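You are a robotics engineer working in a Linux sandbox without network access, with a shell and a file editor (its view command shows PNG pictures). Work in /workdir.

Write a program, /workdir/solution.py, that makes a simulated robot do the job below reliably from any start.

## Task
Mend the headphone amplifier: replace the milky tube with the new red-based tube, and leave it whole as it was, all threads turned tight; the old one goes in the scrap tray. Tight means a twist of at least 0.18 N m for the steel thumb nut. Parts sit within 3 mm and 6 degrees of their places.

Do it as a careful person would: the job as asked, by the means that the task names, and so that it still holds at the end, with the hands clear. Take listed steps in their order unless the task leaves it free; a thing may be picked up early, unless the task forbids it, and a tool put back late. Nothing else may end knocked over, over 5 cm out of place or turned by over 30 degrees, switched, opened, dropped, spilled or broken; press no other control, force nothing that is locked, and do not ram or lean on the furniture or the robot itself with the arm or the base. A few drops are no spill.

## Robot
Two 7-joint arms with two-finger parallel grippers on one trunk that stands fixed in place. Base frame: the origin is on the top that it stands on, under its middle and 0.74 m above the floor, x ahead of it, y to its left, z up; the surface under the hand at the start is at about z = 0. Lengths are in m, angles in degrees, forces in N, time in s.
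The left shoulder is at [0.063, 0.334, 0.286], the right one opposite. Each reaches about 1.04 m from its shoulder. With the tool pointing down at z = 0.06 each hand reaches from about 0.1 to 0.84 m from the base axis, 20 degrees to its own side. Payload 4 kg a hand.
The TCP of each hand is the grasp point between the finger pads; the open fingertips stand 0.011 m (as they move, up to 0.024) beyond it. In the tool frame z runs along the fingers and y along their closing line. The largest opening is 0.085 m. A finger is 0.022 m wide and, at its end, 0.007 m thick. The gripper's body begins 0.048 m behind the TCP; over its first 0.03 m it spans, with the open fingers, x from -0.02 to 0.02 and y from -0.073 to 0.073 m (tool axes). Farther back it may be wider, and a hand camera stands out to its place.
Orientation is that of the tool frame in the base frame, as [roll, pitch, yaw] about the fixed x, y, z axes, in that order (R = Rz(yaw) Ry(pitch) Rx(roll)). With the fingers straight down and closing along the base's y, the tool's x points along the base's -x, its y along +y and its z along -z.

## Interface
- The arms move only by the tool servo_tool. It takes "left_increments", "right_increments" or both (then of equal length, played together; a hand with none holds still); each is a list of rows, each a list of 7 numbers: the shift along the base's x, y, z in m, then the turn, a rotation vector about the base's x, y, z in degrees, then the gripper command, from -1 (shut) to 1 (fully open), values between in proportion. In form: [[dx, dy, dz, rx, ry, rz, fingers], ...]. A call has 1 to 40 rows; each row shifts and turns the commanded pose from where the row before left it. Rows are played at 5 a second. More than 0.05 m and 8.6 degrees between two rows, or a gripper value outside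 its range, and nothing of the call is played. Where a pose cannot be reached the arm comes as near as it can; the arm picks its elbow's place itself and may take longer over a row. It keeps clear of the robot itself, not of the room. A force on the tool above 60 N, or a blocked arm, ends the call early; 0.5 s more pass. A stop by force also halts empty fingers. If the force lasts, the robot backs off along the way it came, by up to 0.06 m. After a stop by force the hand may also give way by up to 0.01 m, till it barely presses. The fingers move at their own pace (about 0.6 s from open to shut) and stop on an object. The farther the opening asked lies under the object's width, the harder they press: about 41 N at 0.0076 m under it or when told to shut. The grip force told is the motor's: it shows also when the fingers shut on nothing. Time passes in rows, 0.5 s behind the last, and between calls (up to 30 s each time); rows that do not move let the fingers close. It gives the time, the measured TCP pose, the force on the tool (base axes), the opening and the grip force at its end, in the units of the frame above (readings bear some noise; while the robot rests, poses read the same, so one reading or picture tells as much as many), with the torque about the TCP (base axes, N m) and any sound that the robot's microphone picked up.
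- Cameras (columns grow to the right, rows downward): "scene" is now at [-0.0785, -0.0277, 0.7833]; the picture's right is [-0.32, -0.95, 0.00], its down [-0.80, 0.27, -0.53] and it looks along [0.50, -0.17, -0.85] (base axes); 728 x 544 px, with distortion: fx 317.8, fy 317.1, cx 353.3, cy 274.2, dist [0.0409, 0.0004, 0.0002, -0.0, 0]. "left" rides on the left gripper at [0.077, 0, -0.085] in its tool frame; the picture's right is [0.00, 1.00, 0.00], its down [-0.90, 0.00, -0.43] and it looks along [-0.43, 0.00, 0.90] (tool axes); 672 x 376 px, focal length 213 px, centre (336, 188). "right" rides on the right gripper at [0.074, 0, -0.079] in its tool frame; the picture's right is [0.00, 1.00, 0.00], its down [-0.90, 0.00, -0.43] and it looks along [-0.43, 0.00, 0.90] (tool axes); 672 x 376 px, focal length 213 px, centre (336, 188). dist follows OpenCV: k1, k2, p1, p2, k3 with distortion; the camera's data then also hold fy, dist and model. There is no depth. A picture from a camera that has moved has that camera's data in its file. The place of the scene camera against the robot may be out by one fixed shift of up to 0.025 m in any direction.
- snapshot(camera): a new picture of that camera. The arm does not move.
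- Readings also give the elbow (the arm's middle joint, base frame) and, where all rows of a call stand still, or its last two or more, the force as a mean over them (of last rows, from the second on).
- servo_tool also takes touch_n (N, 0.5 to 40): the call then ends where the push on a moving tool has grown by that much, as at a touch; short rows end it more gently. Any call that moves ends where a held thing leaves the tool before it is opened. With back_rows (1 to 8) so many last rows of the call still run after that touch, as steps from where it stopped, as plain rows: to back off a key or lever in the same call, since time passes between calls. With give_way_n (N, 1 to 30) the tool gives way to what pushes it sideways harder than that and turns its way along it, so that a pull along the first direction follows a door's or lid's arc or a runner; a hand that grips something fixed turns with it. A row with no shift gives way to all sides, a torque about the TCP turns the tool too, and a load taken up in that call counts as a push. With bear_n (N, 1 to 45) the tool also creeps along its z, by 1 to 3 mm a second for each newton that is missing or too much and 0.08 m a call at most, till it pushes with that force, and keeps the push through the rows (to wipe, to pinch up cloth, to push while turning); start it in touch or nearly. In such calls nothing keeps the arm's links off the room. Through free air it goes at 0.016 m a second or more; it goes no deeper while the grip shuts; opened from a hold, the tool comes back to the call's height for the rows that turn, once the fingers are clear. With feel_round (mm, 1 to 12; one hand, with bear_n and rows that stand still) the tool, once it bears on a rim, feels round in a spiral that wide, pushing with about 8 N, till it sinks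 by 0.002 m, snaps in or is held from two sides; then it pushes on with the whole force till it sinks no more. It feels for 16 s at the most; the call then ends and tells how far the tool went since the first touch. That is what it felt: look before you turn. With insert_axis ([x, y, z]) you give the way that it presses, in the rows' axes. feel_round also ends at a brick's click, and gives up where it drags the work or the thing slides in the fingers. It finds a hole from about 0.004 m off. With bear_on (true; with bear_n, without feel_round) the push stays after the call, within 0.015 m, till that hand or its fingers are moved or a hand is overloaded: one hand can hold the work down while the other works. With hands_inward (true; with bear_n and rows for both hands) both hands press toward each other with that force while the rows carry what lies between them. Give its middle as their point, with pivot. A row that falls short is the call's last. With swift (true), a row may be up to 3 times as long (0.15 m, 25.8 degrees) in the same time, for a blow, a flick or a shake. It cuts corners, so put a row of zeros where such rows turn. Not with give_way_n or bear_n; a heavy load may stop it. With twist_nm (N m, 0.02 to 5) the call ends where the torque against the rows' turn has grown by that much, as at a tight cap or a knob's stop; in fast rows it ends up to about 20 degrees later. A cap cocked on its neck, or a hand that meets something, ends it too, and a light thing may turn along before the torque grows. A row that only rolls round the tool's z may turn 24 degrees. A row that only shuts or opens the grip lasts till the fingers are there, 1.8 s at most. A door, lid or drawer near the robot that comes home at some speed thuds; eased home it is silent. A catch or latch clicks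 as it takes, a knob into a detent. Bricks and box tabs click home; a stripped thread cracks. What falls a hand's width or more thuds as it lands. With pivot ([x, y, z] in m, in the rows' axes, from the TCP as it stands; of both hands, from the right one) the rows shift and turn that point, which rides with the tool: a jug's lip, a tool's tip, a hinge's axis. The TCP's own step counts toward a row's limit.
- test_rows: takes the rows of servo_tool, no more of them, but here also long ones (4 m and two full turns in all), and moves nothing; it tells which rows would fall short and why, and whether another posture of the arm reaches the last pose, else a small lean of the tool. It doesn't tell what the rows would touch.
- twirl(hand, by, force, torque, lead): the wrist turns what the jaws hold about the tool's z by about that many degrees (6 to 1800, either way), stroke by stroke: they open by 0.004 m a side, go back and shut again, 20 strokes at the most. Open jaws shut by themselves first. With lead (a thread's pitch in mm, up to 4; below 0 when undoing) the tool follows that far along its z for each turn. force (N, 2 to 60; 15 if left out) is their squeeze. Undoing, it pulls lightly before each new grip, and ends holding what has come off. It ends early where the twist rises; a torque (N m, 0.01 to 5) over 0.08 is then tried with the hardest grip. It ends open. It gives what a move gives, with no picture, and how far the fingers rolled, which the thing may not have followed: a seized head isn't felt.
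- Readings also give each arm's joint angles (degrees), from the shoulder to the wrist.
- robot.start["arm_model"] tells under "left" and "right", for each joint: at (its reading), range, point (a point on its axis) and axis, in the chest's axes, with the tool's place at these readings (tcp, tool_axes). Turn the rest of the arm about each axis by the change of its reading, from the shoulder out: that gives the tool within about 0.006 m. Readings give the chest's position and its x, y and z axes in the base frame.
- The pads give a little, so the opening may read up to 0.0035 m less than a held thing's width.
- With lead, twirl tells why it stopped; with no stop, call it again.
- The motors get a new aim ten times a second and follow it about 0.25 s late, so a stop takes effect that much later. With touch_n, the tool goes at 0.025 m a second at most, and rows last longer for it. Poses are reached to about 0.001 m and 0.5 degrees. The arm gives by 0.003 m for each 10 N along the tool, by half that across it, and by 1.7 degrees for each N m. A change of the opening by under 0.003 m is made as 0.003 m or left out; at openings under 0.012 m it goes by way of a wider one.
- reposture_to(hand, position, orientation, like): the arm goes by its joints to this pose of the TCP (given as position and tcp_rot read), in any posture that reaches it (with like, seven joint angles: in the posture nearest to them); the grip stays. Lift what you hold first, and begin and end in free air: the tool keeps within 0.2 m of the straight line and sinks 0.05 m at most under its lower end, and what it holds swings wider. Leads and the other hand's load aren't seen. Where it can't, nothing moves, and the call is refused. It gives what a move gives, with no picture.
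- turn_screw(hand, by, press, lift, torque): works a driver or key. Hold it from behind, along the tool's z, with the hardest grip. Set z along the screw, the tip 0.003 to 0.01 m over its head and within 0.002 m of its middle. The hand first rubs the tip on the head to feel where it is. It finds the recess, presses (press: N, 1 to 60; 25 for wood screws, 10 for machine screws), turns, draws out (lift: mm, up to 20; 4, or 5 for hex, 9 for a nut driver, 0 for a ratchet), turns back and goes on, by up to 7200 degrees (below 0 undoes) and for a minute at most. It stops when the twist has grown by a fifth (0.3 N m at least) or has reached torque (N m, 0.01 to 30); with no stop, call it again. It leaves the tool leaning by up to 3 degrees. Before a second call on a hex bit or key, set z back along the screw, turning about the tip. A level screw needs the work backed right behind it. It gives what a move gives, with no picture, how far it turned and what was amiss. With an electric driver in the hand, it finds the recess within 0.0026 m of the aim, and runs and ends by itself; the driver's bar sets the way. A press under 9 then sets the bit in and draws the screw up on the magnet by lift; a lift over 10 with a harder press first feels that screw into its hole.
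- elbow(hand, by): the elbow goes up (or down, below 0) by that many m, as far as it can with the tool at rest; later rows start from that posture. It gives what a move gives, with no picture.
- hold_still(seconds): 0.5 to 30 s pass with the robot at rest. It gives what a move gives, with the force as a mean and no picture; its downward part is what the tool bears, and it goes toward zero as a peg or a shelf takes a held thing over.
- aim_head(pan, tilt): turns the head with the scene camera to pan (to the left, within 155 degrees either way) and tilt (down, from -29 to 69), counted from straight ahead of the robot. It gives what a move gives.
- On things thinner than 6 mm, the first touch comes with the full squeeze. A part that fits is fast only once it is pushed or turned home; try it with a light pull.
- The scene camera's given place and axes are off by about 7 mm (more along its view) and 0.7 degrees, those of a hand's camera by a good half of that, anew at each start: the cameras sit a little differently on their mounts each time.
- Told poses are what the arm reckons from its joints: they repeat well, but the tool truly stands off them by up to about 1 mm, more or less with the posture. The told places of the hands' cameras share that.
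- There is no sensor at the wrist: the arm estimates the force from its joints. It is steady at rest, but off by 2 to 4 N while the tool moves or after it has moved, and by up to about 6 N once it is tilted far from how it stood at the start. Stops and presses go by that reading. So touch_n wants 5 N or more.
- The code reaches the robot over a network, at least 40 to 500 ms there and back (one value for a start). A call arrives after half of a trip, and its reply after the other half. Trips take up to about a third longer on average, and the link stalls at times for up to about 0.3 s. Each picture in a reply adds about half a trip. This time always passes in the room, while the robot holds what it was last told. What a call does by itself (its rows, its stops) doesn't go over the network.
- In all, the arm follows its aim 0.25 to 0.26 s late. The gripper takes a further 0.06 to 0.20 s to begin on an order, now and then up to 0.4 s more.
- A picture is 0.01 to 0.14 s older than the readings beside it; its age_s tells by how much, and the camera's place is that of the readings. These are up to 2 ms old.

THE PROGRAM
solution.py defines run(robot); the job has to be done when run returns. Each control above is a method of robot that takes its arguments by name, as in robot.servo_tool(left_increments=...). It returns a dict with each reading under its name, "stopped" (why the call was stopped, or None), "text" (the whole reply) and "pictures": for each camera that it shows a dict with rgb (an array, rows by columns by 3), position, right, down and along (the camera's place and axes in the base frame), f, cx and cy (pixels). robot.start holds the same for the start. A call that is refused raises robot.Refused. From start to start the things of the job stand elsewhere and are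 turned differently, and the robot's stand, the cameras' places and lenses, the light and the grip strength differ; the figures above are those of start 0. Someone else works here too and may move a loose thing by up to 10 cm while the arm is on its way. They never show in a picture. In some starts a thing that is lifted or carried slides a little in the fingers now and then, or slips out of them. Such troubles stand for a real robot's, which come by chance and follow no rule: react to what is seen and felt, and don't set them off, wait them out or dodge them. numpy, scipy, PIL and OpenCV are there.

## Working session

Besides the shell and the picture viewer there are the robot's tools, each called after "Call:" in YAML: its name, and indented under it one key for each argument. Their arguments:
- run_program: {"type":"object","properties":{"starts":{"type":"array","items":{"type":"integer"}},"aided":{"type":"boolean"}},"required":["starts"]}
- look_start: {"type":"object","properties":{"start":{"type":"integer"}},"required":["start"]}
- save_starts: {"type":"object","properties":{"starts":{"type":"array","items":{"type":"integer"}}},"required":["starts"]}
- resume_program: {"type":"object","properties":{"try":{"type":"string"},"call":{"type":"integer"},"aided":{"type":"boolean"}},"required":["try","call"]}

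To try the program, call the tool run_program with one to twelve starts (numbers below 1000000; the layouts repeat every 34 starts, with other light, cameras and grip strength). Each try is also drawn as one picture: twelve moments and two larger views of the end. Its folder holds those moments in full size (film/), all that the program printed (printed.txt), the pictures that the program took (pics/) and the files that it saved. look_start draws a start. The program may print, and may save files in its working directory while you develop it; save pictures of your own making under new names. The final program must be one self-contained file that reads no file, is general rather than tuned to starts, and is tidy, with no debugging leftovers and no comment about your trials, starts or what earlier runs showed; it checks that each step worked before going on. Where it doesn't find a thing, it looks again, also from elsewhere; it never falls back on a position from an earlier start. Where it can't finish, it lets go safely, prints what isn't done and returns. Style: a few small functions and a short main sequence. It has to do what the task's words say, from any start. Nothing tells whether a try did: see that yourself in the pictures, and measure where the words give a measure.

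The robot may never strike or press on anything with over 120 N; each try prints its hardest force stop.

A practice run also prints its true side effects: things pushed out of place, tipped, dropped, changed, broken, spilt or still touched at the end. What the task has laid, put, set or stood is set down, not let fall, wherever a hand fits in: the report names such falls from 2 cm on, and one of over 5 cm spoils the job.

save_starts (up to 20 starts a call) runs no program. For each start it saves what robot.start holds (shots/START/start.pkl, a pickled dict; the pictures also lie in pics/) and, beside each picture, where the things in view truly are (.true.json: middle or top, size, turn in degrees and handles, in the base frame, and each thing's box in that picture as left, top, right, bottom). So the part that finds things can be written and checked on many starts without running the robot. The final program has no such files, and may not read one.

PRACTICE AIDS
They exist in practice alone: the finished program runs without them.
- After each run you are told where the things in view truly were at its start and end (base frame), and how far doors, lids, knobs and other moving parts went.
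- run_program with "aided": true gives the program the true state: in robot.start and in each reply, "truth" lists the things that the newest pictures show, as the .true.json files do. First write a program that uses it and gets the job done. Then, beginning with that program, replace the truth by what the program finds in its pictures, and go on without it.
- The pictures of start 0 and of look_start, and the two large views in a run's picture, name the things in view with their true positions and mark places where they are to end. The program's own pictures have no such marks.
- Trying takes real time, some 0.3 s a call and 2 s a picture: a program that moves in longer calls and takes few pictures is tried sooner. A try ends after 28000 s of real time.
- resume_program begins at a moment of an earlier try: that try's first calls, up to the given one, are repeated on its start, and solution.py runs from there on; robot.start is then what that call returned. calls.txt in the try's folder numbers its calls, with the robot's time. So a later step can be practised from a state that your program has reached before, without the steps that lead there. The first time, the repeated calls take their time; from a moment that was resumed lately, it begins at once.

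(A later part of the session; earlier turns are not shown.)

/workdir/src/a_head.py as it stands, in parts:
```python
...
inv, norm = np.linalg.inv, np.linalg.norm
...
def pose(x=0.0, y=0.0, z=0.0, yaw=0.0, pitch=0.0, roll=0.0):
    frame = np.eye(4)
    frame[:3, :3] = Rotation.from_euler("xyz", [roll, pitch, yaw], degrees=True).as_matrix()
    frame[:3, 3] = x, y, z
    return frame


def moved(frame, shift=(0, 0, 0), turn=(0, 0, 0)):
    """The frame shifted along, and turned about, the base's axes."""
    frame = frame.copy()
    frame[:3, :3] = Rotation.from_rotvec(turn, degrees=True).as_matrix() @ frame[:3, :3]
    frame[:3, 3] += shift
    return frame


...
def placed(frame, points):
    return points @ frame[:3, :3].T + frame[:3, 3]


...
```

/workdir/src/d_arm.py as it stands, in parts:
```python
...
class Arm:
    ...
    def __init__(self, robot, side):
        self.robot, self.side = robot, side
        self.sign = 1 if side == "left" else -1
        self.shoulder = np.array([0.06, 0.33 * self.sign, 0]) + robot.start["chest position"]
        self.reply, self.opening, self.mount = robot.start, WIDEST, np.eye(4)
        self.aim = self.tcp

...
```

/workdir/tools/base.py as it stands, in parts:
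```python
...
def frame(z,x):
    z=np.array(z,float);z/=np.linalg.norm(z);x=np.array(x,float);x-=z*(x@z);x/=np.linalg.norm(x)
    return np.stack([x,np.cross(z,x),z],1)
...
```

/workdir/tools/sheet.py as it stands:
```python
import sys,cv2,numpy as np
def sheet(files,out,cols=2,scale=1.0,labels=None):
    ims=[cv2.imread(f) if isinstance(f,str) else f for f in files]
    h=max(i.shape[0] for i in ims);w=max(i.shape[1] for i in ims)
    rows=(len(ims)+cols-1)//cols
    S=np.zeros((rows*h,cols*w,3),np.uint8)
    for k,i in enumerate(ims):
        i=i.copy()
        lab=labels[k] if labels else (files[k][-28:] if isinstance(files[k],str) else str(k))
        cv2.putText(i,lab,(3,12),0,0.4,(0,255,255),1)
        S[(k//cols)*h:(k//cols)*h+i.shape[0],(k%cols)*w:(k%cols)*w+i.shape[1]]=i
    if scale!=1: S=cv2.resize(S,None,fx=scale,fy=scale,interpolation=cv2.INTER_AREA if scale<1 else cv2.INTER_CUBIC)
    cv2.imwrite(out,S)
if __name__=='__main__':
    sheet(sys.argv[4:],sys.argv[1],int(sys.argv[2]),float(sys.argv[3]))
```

```bash
cd /workdir; cat > src/b_parts.py <<'EOF'


# ---------------------------------------------------------------- what things look like

def ring(radius, *heights, x=0.0, y=0.0):
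    angles = np.radians(np.arange(0, 360, 10))
    return np.array([[x + radius * np.cos(a), y + radius * np.sin(a), z] for z in heights for a in angles])


def block(length, width, *heights, x=0.0, y=0.0):
    return np.array([[x + i * length / 2, y + j * width / 2, z] for z in heights for i in (-1, 1) for j in (-1, 1)])


def rounded(corners, radius):
    ball = np.vstack([ring(np.cos(a), np.sin(a))[::3] for a in np.radians(np.arange(-90, 91, 30))])
    inner = corners - radius * np.sign(corners - corners.mean(0))
    return (inner[:, None] + radius * ball).reshape(-1, 3)


BRIGHT, RED, BLUE = np.array([[0.33, 0.33, 0.33], [0.7, -0.7, 0], [-0.7, 0, 0.7]], np.float32)
DARK, ORANGE, ANY = -BRIGHT, -BLUE, None
POST, BOARD_TOP = 0.072, 0.010

NUTS_ON = [(ring(0.0127, 0.166, x=x), BRIGHT) for x in (-POST, POST)]
CAGE_ON = [(block(0.178, 0.056, 0.151), ANY), (block(0.178, 0.056, 0.059, 0.151), DARK)]
CHASSIS = [(rounded(block(0.072, 0.05, 0.05, 0.115, x=x, y=0.078), 0.005), DARK) for x in (-0.05, 0.05)] + [
    (rounded(block(0.22, 0.15, 0.01, 0.059, y=0.032), 0.003), BRIGHT)]
MAT = [(block(0.57, 0.26, BOARD_TOP, y=0.077), DARK)]
TRAY = [(rounded(block(0.13, 0.10, 0.0, 0.025), 0.005), ORANGE)]
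NUT = [(ring(0.0032, 0.015), DARK), (ring(0.0127, 0.015), BRIGHT)]
CAGE = [(block(0.178, 0.056, 0.092), ANY), (block(0.178, 0.056, 0, 0.092), ANY)]
BAR = [(block(0.162, 0.018, 0, 0.008), BLUE)]
SHIELD = [(ring(0.0085, 0.076), ANY), (ring(0.019, 0.076), ANY), (ring(0.019, 0, 0.076), ANY)]
TUBE = [(ring(0.0145, 0.008, 0.026), RED), (np.vstack([ring(0.013, 0.026, 0.062), ring(0.007, 0.071)]), ANY)]


def fingers(opening):
    """The corners of both fingers, and of the palm, in the tool frame."""
    tip, pad = 0.0245 - 1.85 * opening**2, opening / 2
    finger = np.vstack([block(0.023, 0.009, tip, tip - 0.04, y=pad + 0.0045),
                        block(0.026, 0.02, tip - 0.05, y=pad + 0.02),
                        block(0.04, 0.055, -0.075, y=0.045)])
    return [finger, finger * [1, -1, 1], block(0.04, 0.06, -0.048, -0.075)]
EOF
cat > src/c_vision.py <<'EOF'


# ---------------------------------------------------------------- seeing

class View:
    """A picture, its camera, and a mask of the pixels in which something else is in the way."""

    def __init__(self, picture, mount=np.eye(4)):
        self.told = pose(*picture["position"])
        self.told[:3, :3] = Rotation.from_matrix(np.transpose([picture[k] for k in ("right", "down", "along")])).as_matrix()
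        self.mount = mount
        self.focal = np.array([picture["f"], picture.get("fy", picture["f"])])
        self.centre = np.array([picture["cx"], picture["cy"]])
        self.bend = picture.get("dist", (0, 0))[:2]
        self.rgb = cv2.GaussianBlur(np.float32(picture["rgb"]), (0, 0), 0.7)
        self.hidden = np.ones(self.rgb.shape[:2], np.uint8)
        self.hidden[3:-3, 3:-3] = 0

    def pixels(self, points, nudge=np.eye(4)):
        seen = placed(inv(self.told @ self.mount @ nudge), points)
        flat = seen[..., :2] / np.maximum(seen[..., 2:], 0.01)
        square = (flat**2).sum(-1, keepdims=True)
        return np.float32(flat * (1 + self.bend[0] * square + self.bend[1] * square**2) * self.focal + self.centre)

    def hide(self, points, mask=None):
        hull = cv2.convexHull(self.pixels(points).clip(-1e4, 1e4).round().astype(np.int32))
        cv2.fillConvexPoly(self.hidden if mask is None else mask, hull, 1)
        cv2.polylines(self.hidden if mask is None else mask, [hull], True, 1, 4)


def sampled(image, pixels):
    return cv2.remap(image, np.float32(pixels), None, cv2.INTER_LINEAR, borderMode=cv2.BORDER_REPLICATE)


def outline(corners, flat, spacing):
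    """Points spaced along the outline of a convex body whose corners appear at flat, and its outward normals there."""
    first = cv2.convexHull(np.float32(flat), returnPoints=False)[:, 0]
    second = np.roll(first, -1)
    sides = flat[second] - flat[first]
    ends = np.r_[0, norm(sides, axis=1).cumsum()]
    count = int(np.clip(ends[-1] / spacing, 12, 200))
    side, share = divmod(np.interp((np.arange(count) + 0.5) * ends[-1] / count, ends, np.arange(len(ends))), 1)
    side, share = side.astype(int), share[:, None]
    normals = sides[side, ::-1] * [1, -1]
    return corners[first[side]] * (1 - share) + corners[second[side]] * share, normals / norm(normals, axis=1)[:, None]


def edges(view, shapes, frame, reach):
    """Looks, up to reach pixels away, for the edges of the shapes, of which each hides those after it.

    Returns for each visible outline point its place in the frame, its normal, the pixel of the
    nearest strong edge and how clear that edge is, from 0 to 1.
    """
    mask, steps, found = view.hidden.copy(), np.arange(-reach - 1, reach + 1.1, 0.5), []
    for corners, tone in shapes:
        points, normals = outline(corners, view.pixels(placed(frame, corners)), 3)
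        pixels = view.pixels(placed(frame, points))
        visible = sampled(mask, pixels[None])[0] == 0
        view.hide(placed(frame, corners), mask)
        line = pixels[:, None] + steps[:, None] * normals[:, None]
        before, after = (sampled(view.rgb, line + sign * normals[:, None, ::-1] * [1, -1]) for sign in (-1, 1))
        across, along = -np.gradient(before + after, axis=1), (after - before) / 2
        rise, drift = (norm(d, axis=2) / 1.7 if tone is ANY else d @ tone for d in (across, along))
        rows, peak = np.arange(len(points)), 1 + (rise * np.exp(-(steps / (reach + 1))**2))[:, 1:-1].argmax(1)
        low, top, high = (rise[rows, peak + k] for k in (-1, 0, 1))
        offset = steps[peak] + np.clip((high - low) / np.maximum(4 * (2 * top - low - high), 1e-6), -0.5, 0.5)
        clear = np.maximum(top, 0)**2 / (top**2 + 4 * drift[rows, peak]**2 + 4)
        found.append(np.c_[points, normals, pixels + offset[:, None] * normals, clear][visible])
    return np.hsplit(np.vstack(found), [3, 5, 7])


def nudge(values):
    return pose(*values[:3], *values[:2:-1])


def fit(views, shapes, frame, slack, mount_slack=(0,) * 6, reaches=(6, 4, 3, 2, 1.5, 1.5)):
    """Fits the outlines to the pictures' edges.

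    The slack tells how far the frame may be off along and about its x, y and z. Returns the
    frame, the correction of the camera's mount and the share of the outlines that was seen.
    """
    scale, state = np.r_[slack, mount_slack], np.zeros(12)

    def errors(state):
        now, mount = frame @ nudge((state * scale)[:6]), nudge((state * scale)[6:])
        return np.concatenate([((view.pixels(placed(now, points), mount) - pixels) * normals).sum(1)
                               for view, (points, normals, pixels, _) in zip(views, found)])

    mounts = [view.mount for view in views]
    for reach in reaches:
        for view, mount in zip(views, mounts):
            view.mount = mount @ nudge((state * scale)[6:])
        found = [edges(view, shapes, frame @ nudge((state * scale)[:6]), reach) for view in views]
        for view, mount in zip(views, mounts):
            view.mount = mount
        clear = np.vstack([item[3] for item in found])[:, 0]
        error = errors(state)
        slopes = np.transpose([(errors(state + 0.01 * unit) - error) / 0.01 if size else 0 * error for unit, size in zip(np.eye(12), scale)])
        for _ in range(4):
            weight = clear / (1 + (3 * error / reach)**2)**2
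            step = -np.linalg.solve(slopes.T * weight @ slopes + np.eye(12), slopes.T * weight @ error + state)
            state, error = state + step, error + slopes @ step
    support = (clear / (1 + error**4)).sum() / (len(clear) + 5)
    return frame @ nudge((state * scale)[:6]), nudge((state * scale)[6:]), support


def search(view, shapes, frame, radius, turns=(0,), cell=0.0015, count=4):
    """The likeliest frames within radius of the given one, turned about the vertical by one of turns."""
    bodies = [placed(frame, corners) - [*frame[:2, 3], 0] for corners, _ in shapes]
    inner, border = int(radius / cell), int(max(norm(body[:, :2], axis=1).max() for body in bodies) / cell) + 2
    grid = np.mgrid[-inner - border:inner + border + 1, -inner - border:inner + border + 1].T * cell + frame[:2, 3]
    size, scores = 2 * inner + 1, np.zeros((len(turns), 2 * inner + 1, 2 * inner + 1), np.float32)
    for body, (_, tone) in zip(bodies, shapes):
        points, normals = outline(body, body[:, :2] / (1 - body[:, 2:]), 4 * cell)
        pixels = view.pixels(np.dstack([grid, np.full(grid.shape[:2], points[:, 2].mean())]))
        plan = cv2.GaussianBlur(sampled(view.rgb @ (BRIGHT if tone is ANY else tone), pixels), (0, 0), 1)
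        fall = -np.gradient(plan, axis=1) - 1j * np.gradient(plan, axis=0)
        power = 2 if tone is ANY else 1
        fall = np.complex64((fall / np.hypot(abs(fall), 2 / power**2))**power * (sampled(view.hidden, pixels) == 0))
        for score, turn in zip(scores, np.exp(1j * np.radians(turns))):
            for place, normal in zip(points[:, :2] @ [1, 1j] * turn / cell, normals @ [1, 1j] * turn):
                column, row = border + round(place.real), border + round(place.imag)
                score += (fall[row:row + size, column:column + size] * np.complex64(normal.conjugate()**power)).real
    frames = []
    for _ in range(count):
        turn, row, column = np.unravel_index(scores.argmax(), scores.shape)
        frames.append(moved(frame, ((column - inner) * cell, (row - inner) * cell, 0), (0, 0, turns[turn])))
        scores[max(turn - 3, 0):turn + 4, max(row - 6, 0):row + 7, max(column - 6, 0):column + 7] = -np.inf
    return frames
EOF
cat > tools/lib.py <<'EOF'
import json,glob,sys,time,re
import numpy as np,cv2
np.set_printoptions(precision=4,suppress=True,linewidth=200)
for _f in sorted(glob.glob('/workdir/src/[a-h]_*.py')): exec(compile(open(_f).read(),_f,'exec'))
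sys.path.insert(0,'/workdir/tools')
from sheet import sheet
CAM=np.eye(4); CAM[:3,:3]=Rotation.from_matrix(np.array([[0,1,0],[-0.903,0,-0.43],[-0.43,0,0.903]]).T).as_matrix(); CAM[:3,3]=0.0755,0,-0.082
def loadpic(f):
    d=json.load(open(f[:-4]+'.json')); d['rgb']=cv2.imread(f)[:,:,::-1].copy(); return d
def load(f,mount=np.eye(4),opening=0.085,cam=None):
    d=loadpic(f); v=View(d,mount); v.raw=d['rgb']; v.f=f
    if 'scene' not in f:
        c=CAM.copy()
        if cam is not None: c[:3,3]=cam
        v.tcp=v.told@inv(c)
        for b in fingers(opening): v.hide(placed(v.tcp,b))
    return v
def draw(v,items,k=2,reach=1.5,crop=None):
    im=cv2.resize(np.ascontiguousarray(v.raw[:,:,::-1]),None,fx=k,fy=k,interpolation=cv2.INTER_CUBIC)
    for shapes,fr in items:
        P,N,U,C=edges(v,shapes,fr,reach); px=v.pixels(placed(fr,P))
        for p,u,c in zip(px,U,C[:,0]):
            good=c/(1+np.linalg.norm(p-u)**4)
            cv2.circle(im,tuple(((p+.5)*k*16-8).astype(int).tolist()),12,(0,255,0) if good>.5 else (255,0,255),-1,cv2.LINE_AA,4)
    if crop is not None:
        c=(v.pixels(crop[0][None])[0]*k).astype(int); r=crop[1]*k
        im=cv2.copyMakeBorder(im,r,r,r,r,0); c=np.clip(c,0,np.array(im.shape[1::-1])-2*r); im=im[c[1]:c[1]+2*r,c[0]:c[0]+2*r]
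    return im
def show(fr): return np.r_[fr[:3,3]*1000,Rotation.from_matrix(fr[:3,:3]).as_euler('xyz',degrees=True)].round(2)
def truth(s):
    T={}
    for f in glob.glob(f'/workdir/shots/{s%34}/pics/*.true.json'):
        d=json.load(open(f)); d=d if isinstance(d,list) else d.get('things',d)
        for t in d: T[t['name']]=t
    return T
EOF
ls shots shots/0 shots/0/pics; head -c 1200 shots/0/pics/*scene.true.json
```

```text
shots:
0
1
10
11
12
13
14
15
16
17
18
19
2
20
21
22
23
24
25
26
27
28
29
3
30
31
32
33
4
5
6
7
8
9

shots/0:
pics
start.pkl

shots/0/pics:
000_left.json
000_left.png
000_left.true.json
000_right.json
000_right.png
000_right.true.json
000_scene.json
000_scene.png
000_scene.true.json
{"time_s": 0.0, "things": [{"name": "tube shield", "centre": [0.366, -0.129, 0.097], "size": [0.038, 0.038, 0.076], "yaw": 135.0, "tilt": 0, "foot_top_z": [0.059, 0.135]}, {"name": "tube cage", "centre": [0.366, -0.129, 0.105], "size": [0.178, 0.056, 0.092], "yaw": 135.0, "tilt": 0, "foot_top_z": [0.059, 0.151], "box": [299, 225, 356, 305]}, {"name": "output tube", "centre": [0.395, -0.159, 0.096], "size": [0.029, 0.029, 0.071], "yaw": 135.0, "tilt": 0, "foot_top_z": [0.06, 0.131]}, {"name": "output tube", "centre": [0.336, -0.1, 0.096], "size": [0.029, 0.029, 0.071], "yaw": 135.0, "tilt": 0, "foot_top_z": [0.06, 0.131]}, {"name": "red-based tube", "centre": [0.315, 0.068, 0.014], "size": [0.029, 0.029, 0.071], "yaw": -23.0, "tilt": 92, "foot_top_z": [-0.004, 0.032], "box": [249, 313, 278, 326]}, {"name": "steel thumb nut", "centre": [0.416, -0.18, 0.158], "size": [0.026, 0.026, 0.015], "yaw": 135.0, "tilt": 0, "foot_top_z": [0.151, 0.166], "box": [337, 225, 348, 236]}, {"name": "steel thumb nut", "centre": [0.315, -0.078, 0.158], "size": [0.026, 0.026, 0.015], "yaw":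 135.0, "tilt": 0, "foot_top_z": [0.151, 0.166], "box": [307, 268, 319, 280]}, {"name": "scrap", "top": [0.525, -0.2
```

```bash
cd /workdir; cat > /tmp/t1.py <<'EOF'
import sys; sys.path.insert(0,'tools')
from lib import *
WHOLE=NUTS_ON+CAGE_ON+CHASSIS+MAT
ims=[]
for s in (0,1,2,3,5,8,9,11,14,15,18,30):
    v=load(f'runs/021_start{s}/pics/006_scene.png'); t=time.time()
    c=search(v,NUTS_ON+CHASSIS+MAT,pose(0.35,0,0),0.5,np.arange(0,360,3),0.005)
    t1=time.time()-t
    R=[fit([v],WHOLE,f,(0.01,0.01,0.005,0,0,3)) for f in c]
    T=truth(s)['tube cage']; b=max(R,key=lambda r:r[2])
    print(s,T['centre'][:2],T['yaw'],show(b[0]),[round(r[2],2) for r in R],round(t1,1),round(time.time()-t,1))
    fs=sorted(glob.glob(f'runs/021_start{s}/pics/0[1-9]*.png'))[:4]
    V=[load(f) for f in fs]
    c=search(V[0],NUTS_ON+CHASSIS+MAT,b[0],0.04,np.arange(-4,5,1),0.002,1)
    fr,m,sup=fit(V,WHOLE,c[0],(0.01,0.01,0,0,0,3),(0.004,)*3+(0.7,)*3,reaches=(10,8,6,4,3,2,1.5,1.5))
    print('   ',show(fr),show(m),round(sup,2))
    for w in V: w.mount=m
    print('   ',np.array([show(inv(fr)@fit([w],NUTS_ON+CAGE_ON+CHASSIS,fr,(0.003,0.003,0,0,0,2))[0])[[0,1,5]] for w in V]).ravel())
    if s in (0,1): ims+=[draw(w,[(WHOLE,fr)],k=2) for w in V[:4:1]]
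sheet(ims[:2]+ims[5:7],'view/s1.png',2,0.75)
EOF
python3 /tmp/t1.py
```

```text
0 [0.366, -0.129] 135.0 [ 362.62 -118.4     5.58    0.      0.    134.64] [np.float64(0.77), np.float64(0.42), np.float64(0.19), np.float64(0.2)] 1.4 1.6
    [ 365.29 -129.08    5.58    0.      0.    135.36] [  2.31   1.76 -20.99  -0.56   0.26  -0.02] 0.7
    [-0.06  0.42  0.04 -0.11 -0.24 -0.06  0.09  0.01 -0.06 -0.5   0.06  0.02]
1 [0.183, -0.1] -90.0 [180.6  -89.66   7.17   0.     0.   -89.89] [np.float64(0.85), np.float64(0.49), np.float64(0.44), np.float64(0.54)] 1.3 1.5
    [ 182.28 -100.8     7.17    0.      0.    -89.54] [-2.88  2.9  -7.8  -0.34 -0.07 -0.11] 0.66
    [ 0.02  0.12 -0.06 -0.19  0.01  0.08 -1.08 -0.   -0.13  0.   -0.04 -0.04]
2 [0.233, 0.25] -90.0 [234.37 268.75  14.66   0.     0.   -90.41] [np.float64(0.83), np.float64(0.41), np.float64(0.49), np.float64(0.19)] 1.3 1.5
    [232.47 250.22  14.66   0.     0.   -90.13] [-2.16  5.25 -3.55 -0.12  0.03  0.17] 0.67
    [-0.12 -0.16  0.03  0.59 -0.   -0.03  0.03  0.11 -0.03 -0.04  0.06 -0.03]
3 [0.183, -0.1] -90.0 [ 166.31 -107.8     1.2     0.      0.    -89.62] [np.float64(0.81), np.float64(0.37), np.float64(0.41), np.float64(0.32)] 1.3 1.5
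    [ 183.12 -100.82    1.2     0.      0.    -89.4 ] [ 0.94 -4.96 -0.2  -0.26  0.02 -0.08] 0.69
    [-0.04  0.02 -0.03 -0.06  0.   -0.03 -0.05 -0.11  0.01  0.03 -0.04 -0.04]
5 [0.183, -0.1] -90.0 [182.79 -94.06   7.92   0.     0.   -89.33] [np.float64(0.82), np.float64(0.46), np.float64(0.39), np.float64(0.5)] 1.3 1.5
    [ 182.88 -100.65    7.92    0.      0.    -89.87] [-2.06  0.92 -7.59 -0.28  0.51  0.18] 0.68
    [ 0.01 -0.15 -0.03 -0.35  0.06 -0.01 -0.76 -0.11  0.04  0.11  0.02 -0.01]
8 [0.366, -0.129] 135.0 [ 359.56 -133.32    8.03    0.      0.    134.59] [np.float64(0.71), np.float64(0.16), np.float64(0.39), np.float64(0.19)] 1.3 1.5
    [ 366.41 -130.37    8.03    0.      0.    135.04] [-1.48  3.5  -4.74 -0.35 -0.08 -0.08] 0.64
    [ 0.39  0.38  0.02 -0.1  -0.06  0.03  1.65 -0.05 -0.07 -0.    0.    0.  ]
9 [0.183, -0.1] -90.0 [175.63 -86.55   2.68   0.     0.   -89.83] [np.float64(0.81), np.float64(0.46), np.float64(0.45), np.float64(0.25)] 1.3 1.5
    [ 183.34 -100.77    2.68    0.      0.    -89.57] [ 0.4   1.   -5.74 -0.19 -0.01 -0.09] 0.67
    [ 0.03  0.06 -0.09 -0.47  0.01 -0.01 -0.26 -0.06 -0.04  0.02 -0.02 -0.01]
11 [0.183, -0.1] -90.0 [193.54 -89.62   5.39   0.     0.   -89.07] [np.float64(0.83), np.float64(0.43), np.float64(0.4), np.float64(0.24)] 1.3 1.5
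    [182.84 -99.51   5.39   0.     0.   -89.6 ] [ -4.21   1.72 -10.    -0.2    0.25   0.14] 0.68
    [-0.04  0.11  0.   -0.11  0.12 -0.02 -0.45 -0.06  0.07  0.19 -0.1   0.03]
14 [0.183, -0.1] -90.0 [187.01 -87.83  11.33   0.     0.   -90.54] [np.float64(0.83), np.float64(0.45), np.float64(0.44), np.float64(0.53)] 1.3 1.4
    [ 183.46 -100.65   11.33    0.      0.    -90.38] [ -2.16   0.14 -10.59   0.05   0.1    0.13] 0.69
    [-0.3   0.08 -0.02  0.03  0.03  0.01 -0.91 -0.04 -0.05  0.07 -0.08 -0.02]
15 [0.233, 0.25] -90.0 [238.61 247.54   5.59   0.     0.   -89.95] [np.float64(0.79), np.float64(0.38), np.float64(0.46), np.float64(0.16)] 1.3 1.5
    [233.11 250.19   5.59   0.     0.   -90.19] [-0.28  4.51 -1.49 -0.48  0.12  0.19] 0.68
    [-0.04  0.09  0.01  0.34 -0.08 -0.02  0.08  0.11  0.03 -0.11 -0.12 -0.08]
18 [0.183, -0.1] -90.0 [197.53 -88.27   8.25   0.     0.   -90.29] [np.float64(0.8), np.float64(0.44), np.float64(0.4), np.float64(0.45)] 1.3 1.5
    [183.7  -99.9    8.25   0.     0.   -90.23] [ -1.2    3.86 -13.83  -0.27   0.38   0.28] 0.68
    [-0.08  0.3  -0.05 -0.13  0.02 -0.05 -0.3  -0.26 -0.04  0.13 -0.16 -0.05]
30 [0.183, -0.1] -90.0 [204.11 -85.91  -3.07   0.     0.   -89.75] [np.float64(0.8), np.float64(0.45), np.float64(0.43), np.float64(0.27)] 1.3 1.5
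    [183.61 -99.91  -3.07   0.     0.   -90.26] [-0.05 -6.62 -5.43  0.06  0.14 -0.04] 0.72
    [-0.    0.05 -0.03  0.03 -0.02 -0.01  0.06 -0.07 -0.04 -0.06 -0.03 -0.  ]
```

```bash
cd /workdir; sed -i 's/(0.01,0.01,0.005,0,0,3)/(0.01,0.01,0,0,0,3)/' /tmp/t1.py; cat >> /tmp/t1.py <<'EOF'
EOF
python3 - <<'EOF'
import re
s=open('/tmp/t1.py').read()
s=s.replace("    if s in (0,1)","    np.save(f'/tmp/cal{s}.npy',np.array([fr,m]))\n    if s in (0,1)").replace("[round(r[2],2) for r in R]","np.round([r[2] for r in R],2)")
open('/tmp/t1.py','w').write(s)
EOF
python3 /tmp/t1.py
```

```text
0 [0.366, -0.129] 135.0 [ 366.38 -119.52    0.      0.      0.    134.54] [0.7  0.4  0.19 0.2 ] 1.3 1.5
    [ 365.29 -129.06    0.      0.      0.    135.36] [  2.32  -0.64 -15.96  -0.57   0.25  -0.01] 0.7
    [-0.08  0.45  0.03 -0.12 -0.24 -0.07  0.1   0.01 -0.07 -0.51  0.07  0.02]
1 [0.183, -0.1] -90.0 [183.81 -92.19   0.     0.     0.   -90.16] [0.75 0.38 0.44 0.52] 1.4 1.6
    [ 182.25 -100.82    0.      0.      0.    -89.55] [-2.88 -0.2  -1.35 -0.35 -0.07 -0.1 ] 0.66
    [ 0.02  0.12 -0.06 -0.2   0.01  0.08 -1.08 -0.   -0.14 -0.01 -0.04 -0.04]
2 [0.233, 0.25] -90.0 [241.56 277.42   0.     0.     0.   -91.01] [0.56 0.27 0.4  0.17] 1.3 1.5
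    [232.44 250.24   0.     0.     0.   -90.09] [-2.18 -1.07  9.61 -0.13  0.04  0.14] 0.66
    [-0.13 -0.13  0.03  0.72 -0.01 -0.04  0.05  0.1  -0.03 -0.03  0.05 -0.03]
3 [0.183, -0.1] -90.0 [ 166.68 -107.96    0.      0.      0.    -89.71] [0.81 0.37 0.4  0.31] 1.3 1.5
    [ 183.12 -100.78    0.      0.      0.    -89.5 ] [ 1.09 -5.47  0.88 -0.26 -0.02  0.01] 0.69
    [-0.04  0.02 -0.03 -0.06  0.   -0.02 -0.05 -0.11  0.01  0.02 -0.04 -0.04]
5 [0.183, -0.1] -90.0 [185.42 -94.16   0.     0.     0.   -89.37] [0.67 0.28 0.34 0.44] 1.3 1.5
    [ 182.88 -100.62    0.      0.      0.    -89.87] [-2.08 -2.48 -0.44 -0.28  0.5   0.19] 0.68
    [-0.   -0.16 -0.03 -0.33  0.07 -0.01 -0.74 -0.11  0.04  0.11  0.01 -0.02]
8 [0.366, -0.129] 135.0 [ 364.02 -135.29    0.      0.      0.    134.22] [0.6  0.16 0.36 0.19] 1.3 1.4
    [ 366.4  -130.39    0.      0.      0.    135.03] [-1.47  0.04  2.5  -0.35 -0.08 -0.07] 0.65
    [ 0.38  0.38  0.02 -0.1  -0.06  0.04  1.65 -0.05 -0.07 -0.    0.01  0.01]
9 [0.183, -0.1] -90.0 [176.81 -87.21   0.     0.     0.   -89.88] [0.79 0.4  0.45 0.23] 1.4 1.5
    [ 183.34 -100.77    0.      0.      0.    -89.57] [ 0.39 -0.15 -3.33 -0.19 -0.01 -0.09] 0.67
    [ 0.03  0.06 -0.08 -0.47  0.01 -0.01 -0.26 -0.06 -0.04  0.02 -0.02 -0.01]
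11 [0.183, -0.1] -90.0 [195.64 -89.29   0.     0.     0.   -89.06] [0.76 0.34 0.38 0.23] 1.3 1.5
    [182.86 -99.5    0.     0.     0.   -89.6 ] [-4.2  -0.59 -5.14 -0.2   0.25  0.14] 0.68
    [-0.05  0.1   0.01 -0.08  0.12 -0.02 -0.46 -0.06  0.06  0.2  -0.1   0.03]
14 [0.183, -0.1] -90.0 [191.93 -87.69   0.     0.     0.   -91.02] [0.62 0.26 0.37 0.46] 1.3 1.5
    [ 183.45 -100.58    0.      0.      0.    -90.46] [-1.97 -4.75 -0.38  0.05  0.06  0.2 ] 0.69
    [-0.26  0.05 -0.02  0.03  0.03  0.02 -0.85 -0.04 -0.05  0.07 -0.07 -0.02]
15 [0.233, 0.25] -90.0 [241.56 248.78   0.     0.     0.   -90.07] [0.74 0.34 0.46 0.16] 1.3 1.5
    [233.12 250.16   0.     0.     0.   -90.15] [-0.31  2.11  3.55 -0.48  0.14  0.15] 0.68
    [-0.04  0.1   0.01  0.33 -0.07 -0.02  0.07  0.11  0.03 -0.1  -0.13 -0.08]
18 [0.183, -0.1] -90.0 [201.43 -88.72   0.     0.     0.   -90.91] [0.65 0.29 0.34 0.39] 1.3 1.5
    [183.71 -99.9    0.     0.     0.   -90.2 ] [-1.22  0.34 -6.38 -0.27  0.39  0.25] 0.68
    [-0.08  0.3  -0.05 -0.11  0.02 -0.05 -0.26 -0.24 -0.04  0.11 -0.16 -0.05]
30 [0.183, -0.1] -90.0 [202.7  -85.54   0.     0.     0.   -89.62] [0.82 0.45 0.43 0.26] 1.3 1.5
    [183.6  -99.92   0.     0.     0.   -90.26] [-0.05 -5.3  -8.21  0.06  0.14 -0.04] 0.72
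    [-0.    0.05 -0.03  0.02 -0.02 -0.01  0.04 -0.06 -0.04 -0.05 -0.03 -0.  ]
```

View /workdir/view/s1.png

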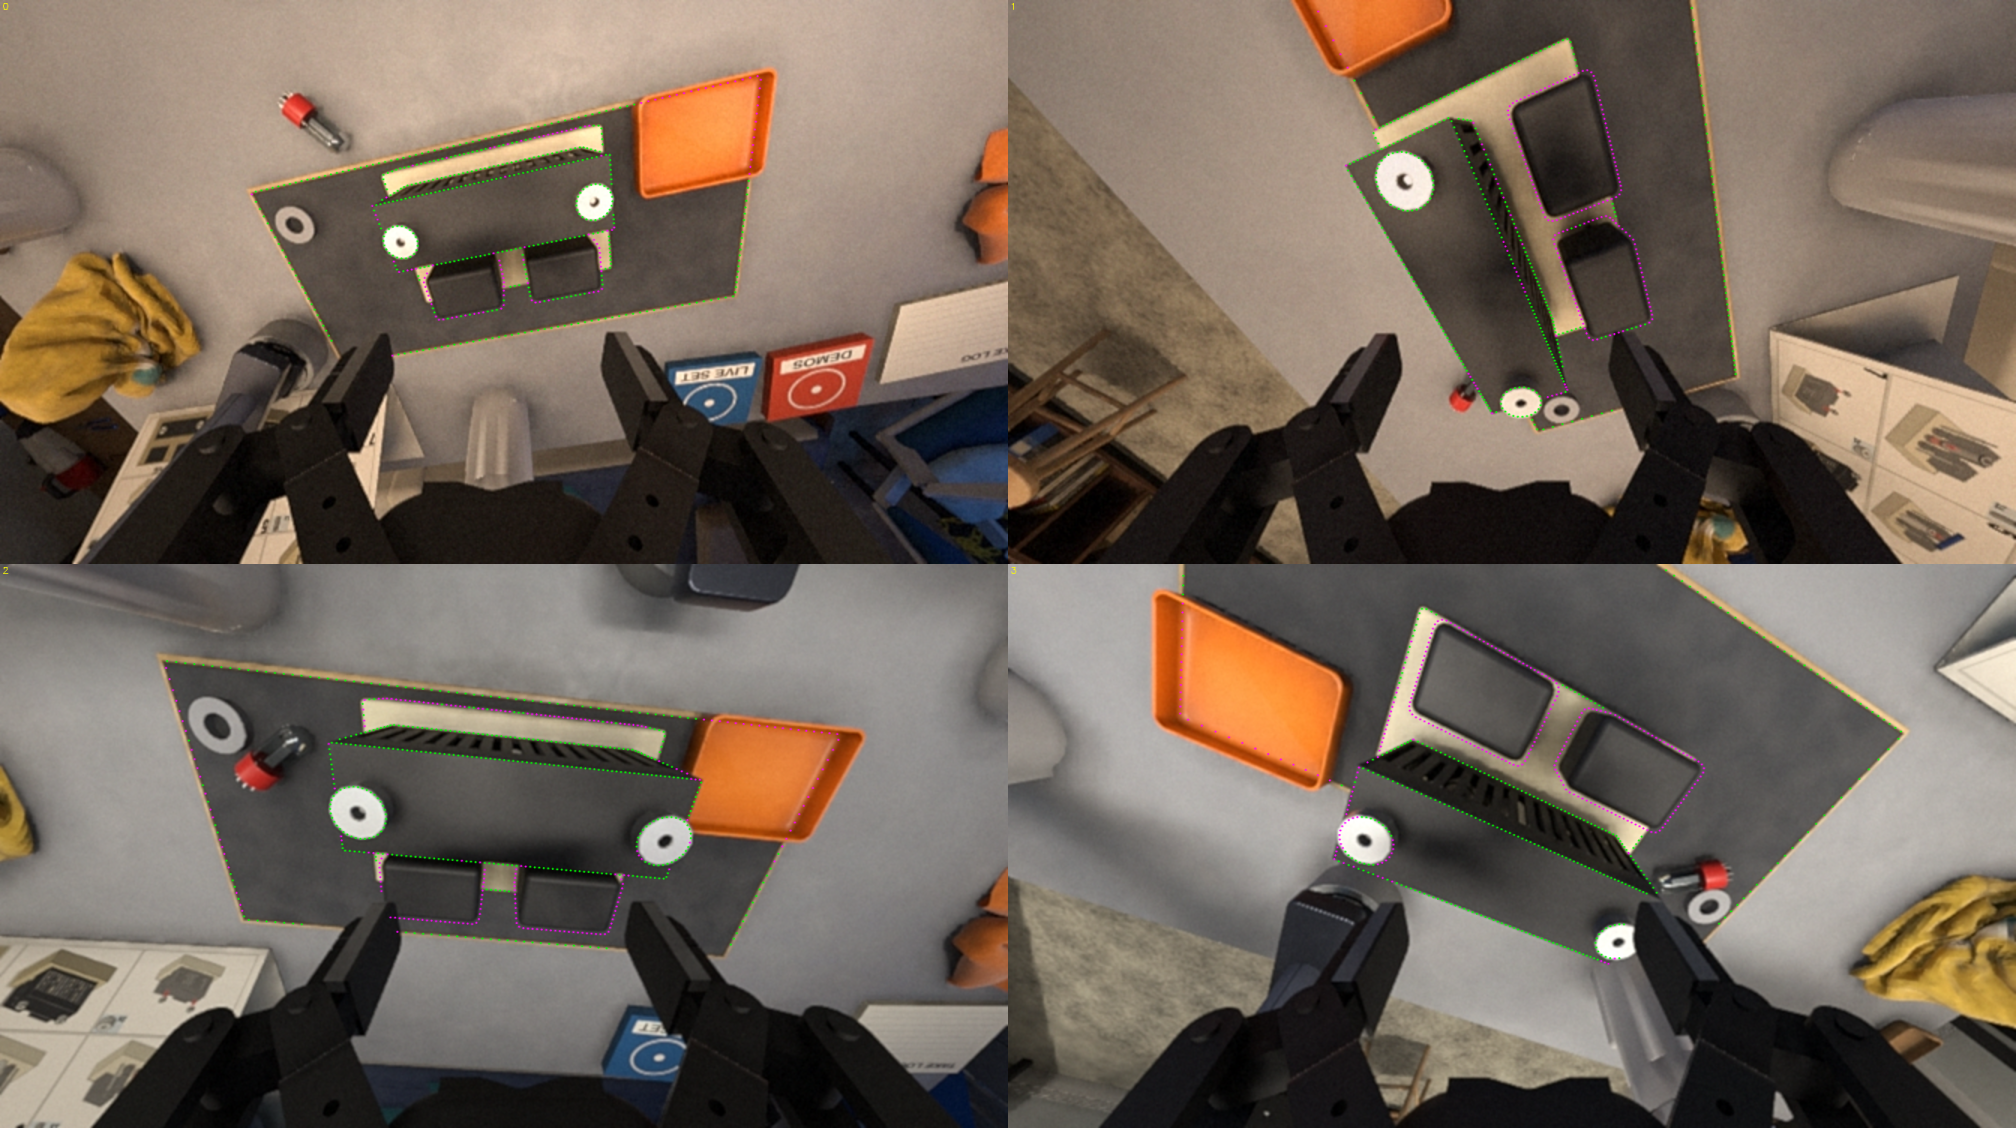

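```bash
cd /workdir; cat > tools/dims.py <<'EOF'
# joint fit of model dimensions
from lib import *
from scipy.optimize import least_squares
from scipy.sparse import lil_matrix
def edges_idx(view,shapes,frame,reach):
    out=[]
    hid=view.hidden.copy()
    for k,(c,t) in enumerate(shapes):
        flat=view.pixels(placed(frame,c))
        P,N,U,C=edges(view,[(c,t)],frame,reach)
        view.hide(placed(frame,c))
        h=cv2.convexHull(np.float32(flat),returnPoints=False)[:,0]; a,b=c[h],c[np.roll(h,-1)]
        d=b-a; s=np.clip(((P[:,None]-a)*d).sum(2)/np.maximum((d*d).sum(1),1e-14),0,1)
        e=norm(a+s[...,None]*d-P[:,None],axis=2); j=e.argmin(1) if len(P) else np.zeros(0,int)
        out.append((h[j],np.roll(h,-1)[j],s[np.arange(len(P)),j][:,None],N,U,C[:,0]))
    view.hidden=hid
    return out
def pts(shapes,E): return np.vstack([c[e[0]]*(1-e[2])+c[e[1]]*e[2] for (c,_),e in zip(shapes,E)])
EOF
cat > /tmp/t2.py <<'EOF'
import sys; sys.path.insert(0,'tools')
from dims import *
S=(0,1,2,3,5,8,9,11,14,15,18,30)
names='nr cl cw cy ct cr tx ty tl tw tt tr ml mw my mz'.split()
d0=np.array([12.7,220,150,32,59,3,50,78,72,50,115,5,570,260,77,10.])
def model(d):
    nr,cl,cw,cy,ct,cr,tx,ty,tl,tw,tt,tr,ml,mw,my,mz=d/1000
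    return [(ring(nr,0.166,x=x),BRIGHT) for x in(-POST,POST)]+CAGE_ON+[(rounded(block(tl,tw,0.05,tt,x=x,y=ty),tr),DARK) for x in(-tx,tx)]+[(rounded(block(cl,cw,0.01,ct,y=cy),cr),BRIGHT),(block(ml,mw,mz,y=my),DARK)]
V=[[load(f) for f in sorted(glob.glob(f'runs/021_start{s}/pics/0[1-9]*.png'))[:4]] for s in S]
C=[np.load(f'/tmp/cal{s}.npy') for s in S]
F0=[V[i][0].focal.copy() for i in range(12)]
nd=len(d0); per=3+6+1+4*3
x=np.r_[d0,np.zeros(12*per)]
def setup(x,i):
    p=x[nd+i*per:nd+(i+1)*per]
    fr=C[i][0]@pose(p[0]/1000,p[1]/1000,0,p[2])
    for j,v in enumerate(V[i]):
        v.mount=C[i][1]@nudge(np.r_[p[3:6]/1000,p[6:9]]); v.focal=F0[i]*(1+p[9]/100)
    return [moved(fr,p[10+3*j:13+3*j]/1000) for j in range(4)],p
for reach in (4,3,2,1.5):
    M=model(x[:nd]); E=[]
    for i in range(12):
        fr,_=setup(x,i); E.append([edges_idx(v,M,f,reach) for v,f in zip(V[i],fr)])
    cat=lambda e,k:np.concatenate([q[k] for q in e])
    def res(x,raw=False):
        M=model(x[:nd]); R=[]
        for i in range(12):
            fr,p=setup(x,i); r=[]
            for v,f,e in zip(V[i],fr,E[i]):
                seen=placed(inv(v.told@v.mount)@f,pts(M,e)); px=seen[:,:2]/seen[:,2:]*v.focal+v.centre
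                r.append(((px-cat(e,4))*cat(e,3)).sum(1)*(cat(e,5)>0.6))
            R.append(np.r_[np.concatenate(r),p[10:]*0.5,p[2]*0.3,p[9]*0.05])
        return R if raw else np.concatenate(R)
    R=res(x,True); sp=lil_matrix((sum(map(len,R)),len(x)),dtype=int); k=0
    for i,r in enumerate(R): sp[k:k+len(r),:nd]=1; sp[k:k+len(r),nd+i*per:nd+(i+1)*per]=1; k+=len(r)
    r=least_squares(res,x,jac_sparsity=sp,loss='cauchy',f_scale=reach/4,x_scale='jac',max_nfev=12); x=r.x
    print(reach,dict(zip(names,x[:nd].round(2).tolist())),np.median(abs(r.fun[r.fun!=0])))
for i in range(12):
    fr,p=setup(x,i); print(S[i],show(V[i][0].mount),p[9].round(2),p[10:].round(1))
EOF
time python3 /tmp/t2.py
```

```text
4 {'nr': 12.6, 'cl': 220.17, 'cw': 148.81, 'cy': 32.6, 'ct': 59.54, 'cr': 2.81, 'tx': 50.18, 'ty': 78.34, 'tl': 69.72, 'tw': 47.51, 'tt': 114.87, 'tr': 6.71, 'ml': 570.07, 'mw': 260.1, 'my': 76.95, 'mz': 9.88} 0.19894583230451418
3 {'nr': 12.6, 'cl': 220.14, 'cw': 148.49, 'cy': 32.85, 'ct': 59.66, 'cr': 2.91, 'tx': 50.18, 'ty': 78.38, 'tl': 69.53, 'tw': 47.32, 'tt': 115.06, 'tr': 6.38, 'ml': 570.45, 'mw': 260.18, 'my': 77.03, 'mz': 9.83} 0.18109894618950767
2 {'nr': 12.6, 'cl': 220.15, 'cw': 148.38, 'cy': 32.95, 'ct': 59.76, 'cr': 3.01, 'tx': 50.14, 'ty': 78.39, 'tl': 69.49, 'tw': 47.26, 'tt': 115.05, 'tr': 6.16, 'ml': 570.81, 'mw': 260.25, 'my': 77.08, 'mz': 9.78} 0.17184450642191862
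1.5 {'nr': 12.61, 'cl': 220.15, 'cw': 148.36, 'cy': 32.97, 'ct': 59.81, 'cr': 3.11, 'tx': 50.13, 'ty': 78.39, 'tl': 69.46, 'tw': 47.23, 'tt': 114.98, 'tr': 6.04, 'ml': 571.06, 'mw': 260.31, 'my': 77.1, 'mz': 9.7} 0.16592229690240434
0 [  2.27  -0.62 -15.91  -0.57   0.27   0.02] -0.12 [-0.1 -0.2 -0.5  0.1  0.1  0.4 -0.   0.1 -0.1  0.1 -0.1  0.1]
1 [-2.88 -0.15 -1.15 -0.32 -0.05 -0.07] -0.05 [ 0.  -0.  -0.3 -0.1 -0.  -0.   0.1  0.3  0.2 -0.   0.1  0.2]
2 [-2.12 -1.03  9.68 -0.11  0.02  0.11] -0.02 [-0.1  0.2 -0.2 -0.  -0.4 -0.  -0.1 -0.3  0.2 -0.   0.  -0.2]
3 [ 1.05 -5.46  0.75 -0.24 -0.01  0.02] 0.02 [ 0.1  0.   0.   0.   0.1 -0.4 -0.  -0.  -0.  -0.1 -0.1 -0. ]
5 [-2.13 -2.46 -0.43 -0.27  0.53  0.24] -0.04 [-0.2  0.  -0.1  0.1  0.4 -0.3 -0.   0.4  0.1 -0.  -0.1  0.1]
8 [-1.34  0.13  2.85 -0.4  -0.11 -0.12] -0.06 [-0.6 -0.3 -0.3  0.2 -0.  -0.2 -0.5  0.6  0.4 -0.2  0.1  0.4]
9 [ 0.32 -0.12 -3.41 -0.16  0.01 -0.05] 0.03 [ 0.1 -0.1 -0.4 -0.   0.2 -0.1  0.   0.1 -0.  -0.1 -0.1 -0.3]
11 [-4.18 -0.56 -5.15 -0.19  0.25  0.14] -0.07 [ 0.2  0.   0.   0.   0.1 -0.1 -0.   0.4 -0.1 -0.1 -0.2  0.1]
14 [-1.9  -4.71 -0.32  0.07  0.05  0.16] -0.01 [ 0.1  0.2 -0.1  0.  -0.2 -0.4  0.1  0.5  0.1 -0.1 -0.1  0.2]
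15 [-0.32  2.1   3.48 -0.48  0.15  0.17] -0.03 [ 0.2  0.  -0.  -0.1 -0.2 -0.2 -0.  -0.1 -0.1 -0.2  0.1  0.1]
18 [-1.24  0.36 -6.54 -0.24  0.4   0.24] 0.01 [ 0.4  0.  -0.   0.1  0.3 -0.5 -0.1  0.2 -0.1 -0.2 -0.2 -0.1]
30 [-0.05 -5.28 -8.31  0.09  0.14 -0.04] 0.06 [ 0.2  0.   0.1 -0.  -0.1 -0.2  0.  -0.1 -0.  -0.1  0.1 -0.2]
real	0m40.549s
user	0m43.609s
sys	0m1.915s
```

```bash
cd /workdir; python3 - <<'EOF'
s=open('src/b_parts.py').read()
s=s.replace("ring(0.0127, 0.166","ring(0.0126, 0.166").replace("ring(0.0127, 0.015","ring(0.0126, 0.015")
s=s.replace("rounded(block(0.072, 0.05, 0.05, 0.115, x=x, y=0.078), 0.005)","rounded(block(0.0695, 0.0473, 0.05, 0.115, x=x, y=0.0784), 0.006)")
s=s.replace("block(0.22, 0.15, 0.01, 0.059, y=0.032)","block(0.22, 0.1483, 0.01, 0.0598, y=0.033)").replace("block(0.57, 0.26, BOARD_TOP","block(0.5705, 0.26, BOARD_TOP")
open('src/b_parts.py','w').write(s)
EOF
cat > /tmp/t3.py <<'EOF'
import sys; sys.path.insert(0,'tools')
from lib import *
WHOLE=NUTS_ON+CAGE_ON+CHASSIS+MAT
cam=(0.077,0,-0.085)
fs=[f for f in sorted(glob.glob('runs/004_start0/pics/*_left.png')) if f[-12:-9] in('022','025','027','030','033')]
V=[load(f,cam=cam) for f in fs]
fr,m,sup=fit(V,WHOLE,pose(0.3655,-0.129,0,135),(0.01,0.01,0,0,0,3),(0.004,0.004,0.008)+(0.7,)*3,reaches=(10,8,6,4,3,2,1.5,1.5))
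print(show(fr),show(m),sup); np.save('/tmp/cal0L.npy',np.array([fr,m]))
ims=[]
for f,w in (('008_start0/pics/192',0.085),('008_start0/pics/180',0.056),('009_start0/pics/220',0.018),('009_start0/pics/233',0.038)):
    v=load(f'runs/{f}_left.png',m,w,cam)
    im=v.raw[:,:,::-1].copy(); im[v.hidden>0]=im[v.hidden>0]//2+np.uint8([0,80,0]); ims.append(im)
sheet(ims,'view/s1.png',2,1.3)
EOF
python3 /tmp/t3.py; grep -h "name" runs/009_start0/printed.txt | cut -c1-170 | head -20;
```

```text
[ 364.89 -128.99    0.      0.      0.    134.99] [-2.37 -1.91 -0.33 -0.05  0.22  0.13] 0.8085748045345282
    {'name': 'retainer bar', 'centre': [0.366, -0.129, 0.142], 'size': [0.162, 0.018, 0.008], 'yaw': 135.0, 'tilt': 0, 'foot_top_z': [0.138, 0.146]}
    {'name': 'retainer bar', 'centre': [0.366, -0.129, 0.172], 'size': [0.162, 0.018, 0.008], 'yaw': 135.0, 'tilt': 0, 'foot_top_z': [0.168, 0.176]}
    {'name': 'retainer bar', 'centre': [0.557, -0.009, 0.004], 'size': [0.162, 0.018, 0.008], 'yaw': 135.0, 'tilt': 0, 'foot_top_z': [0.0, 0.008]}
    {'name': 'tube shield', 'centre': [0.366, -0.128, 0.097], 'size': [0.038, 0.038, 0.076], 'yaw': 135.0, 'tilt': 0, 'foot_top_z': [0.059, 0.135]}
    {'name': 'tube shield', 'centre': [0.366, -0.128, 0.19], 'size': [0.038, 0.038, 0.076], 'yaw': 135.0, 'tilt': 0, 'foot_top_z': [0.152, 0.228]}
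    {'name': 'milky tube', 'centre': [0.365, -0.129, 0.096], 'size': [0.029, 0.029, 0.071], 'yaw': 135.0, 'tilt': 0, 'foot_top_z': [0.06, 0.131]}
    {'name': 'tube shield', 'centre': [0.5, -0.064, 0.038], 'size': [0.038, 0.038, 0.076], 'yaw': 135.0, 'tilt': 0, 'foot_top_z': [0.0, 0.076]}
    {'name': 'milky tube', 'centre': [0.365, -0.129, 0.096], 'size': [0.029, 0.029, 0.071], 'yaw': 135.0, 'tilt': 0, 'foot_top_z': [0.06, 0.131]}
    {'name': 'milky tube', 'centre': [0.365, -0.129, 0.112], 'size': [0.029, 0.029, 0.071], 'yaw': 135.0, 'tilt': 0, 'foot_top_z': [0.077, 0.148]}
    {'name': 'headphone amplifier', 'centre': [0.343, -0.152, 0.085], 'size': [0.22, 0.15, 0.149], 'yaw': 135.0, 'tilt': 0, 'foot_top_z': [0.01, 0.159]}
    {'name': 'milky tube', 'centre': [0.366, -0.129, 0.183], 'size': [0.029, 0.029, 0.071], 'yaw': 135.0, 'tilt': 0, 'foot_top_z': [0.147, 0.218]}
    {'name': 'milky tube', 'centre': [0.484, -0.239, 0.143], 'size': [0.029, 0.029, 0.071], 'yaw': 126.0, 'tilt': 44, 'foot_top_z': [0.106, 0.18]}
    {'name': 'milky tube', 'centre': [0.503, -0.269, 0.028], 'size': [0.029, 0.029, 0.071], 'yaw': -129.0, 'tilt': 92, 'foot_top_z': [0.009, 0.047]}
```

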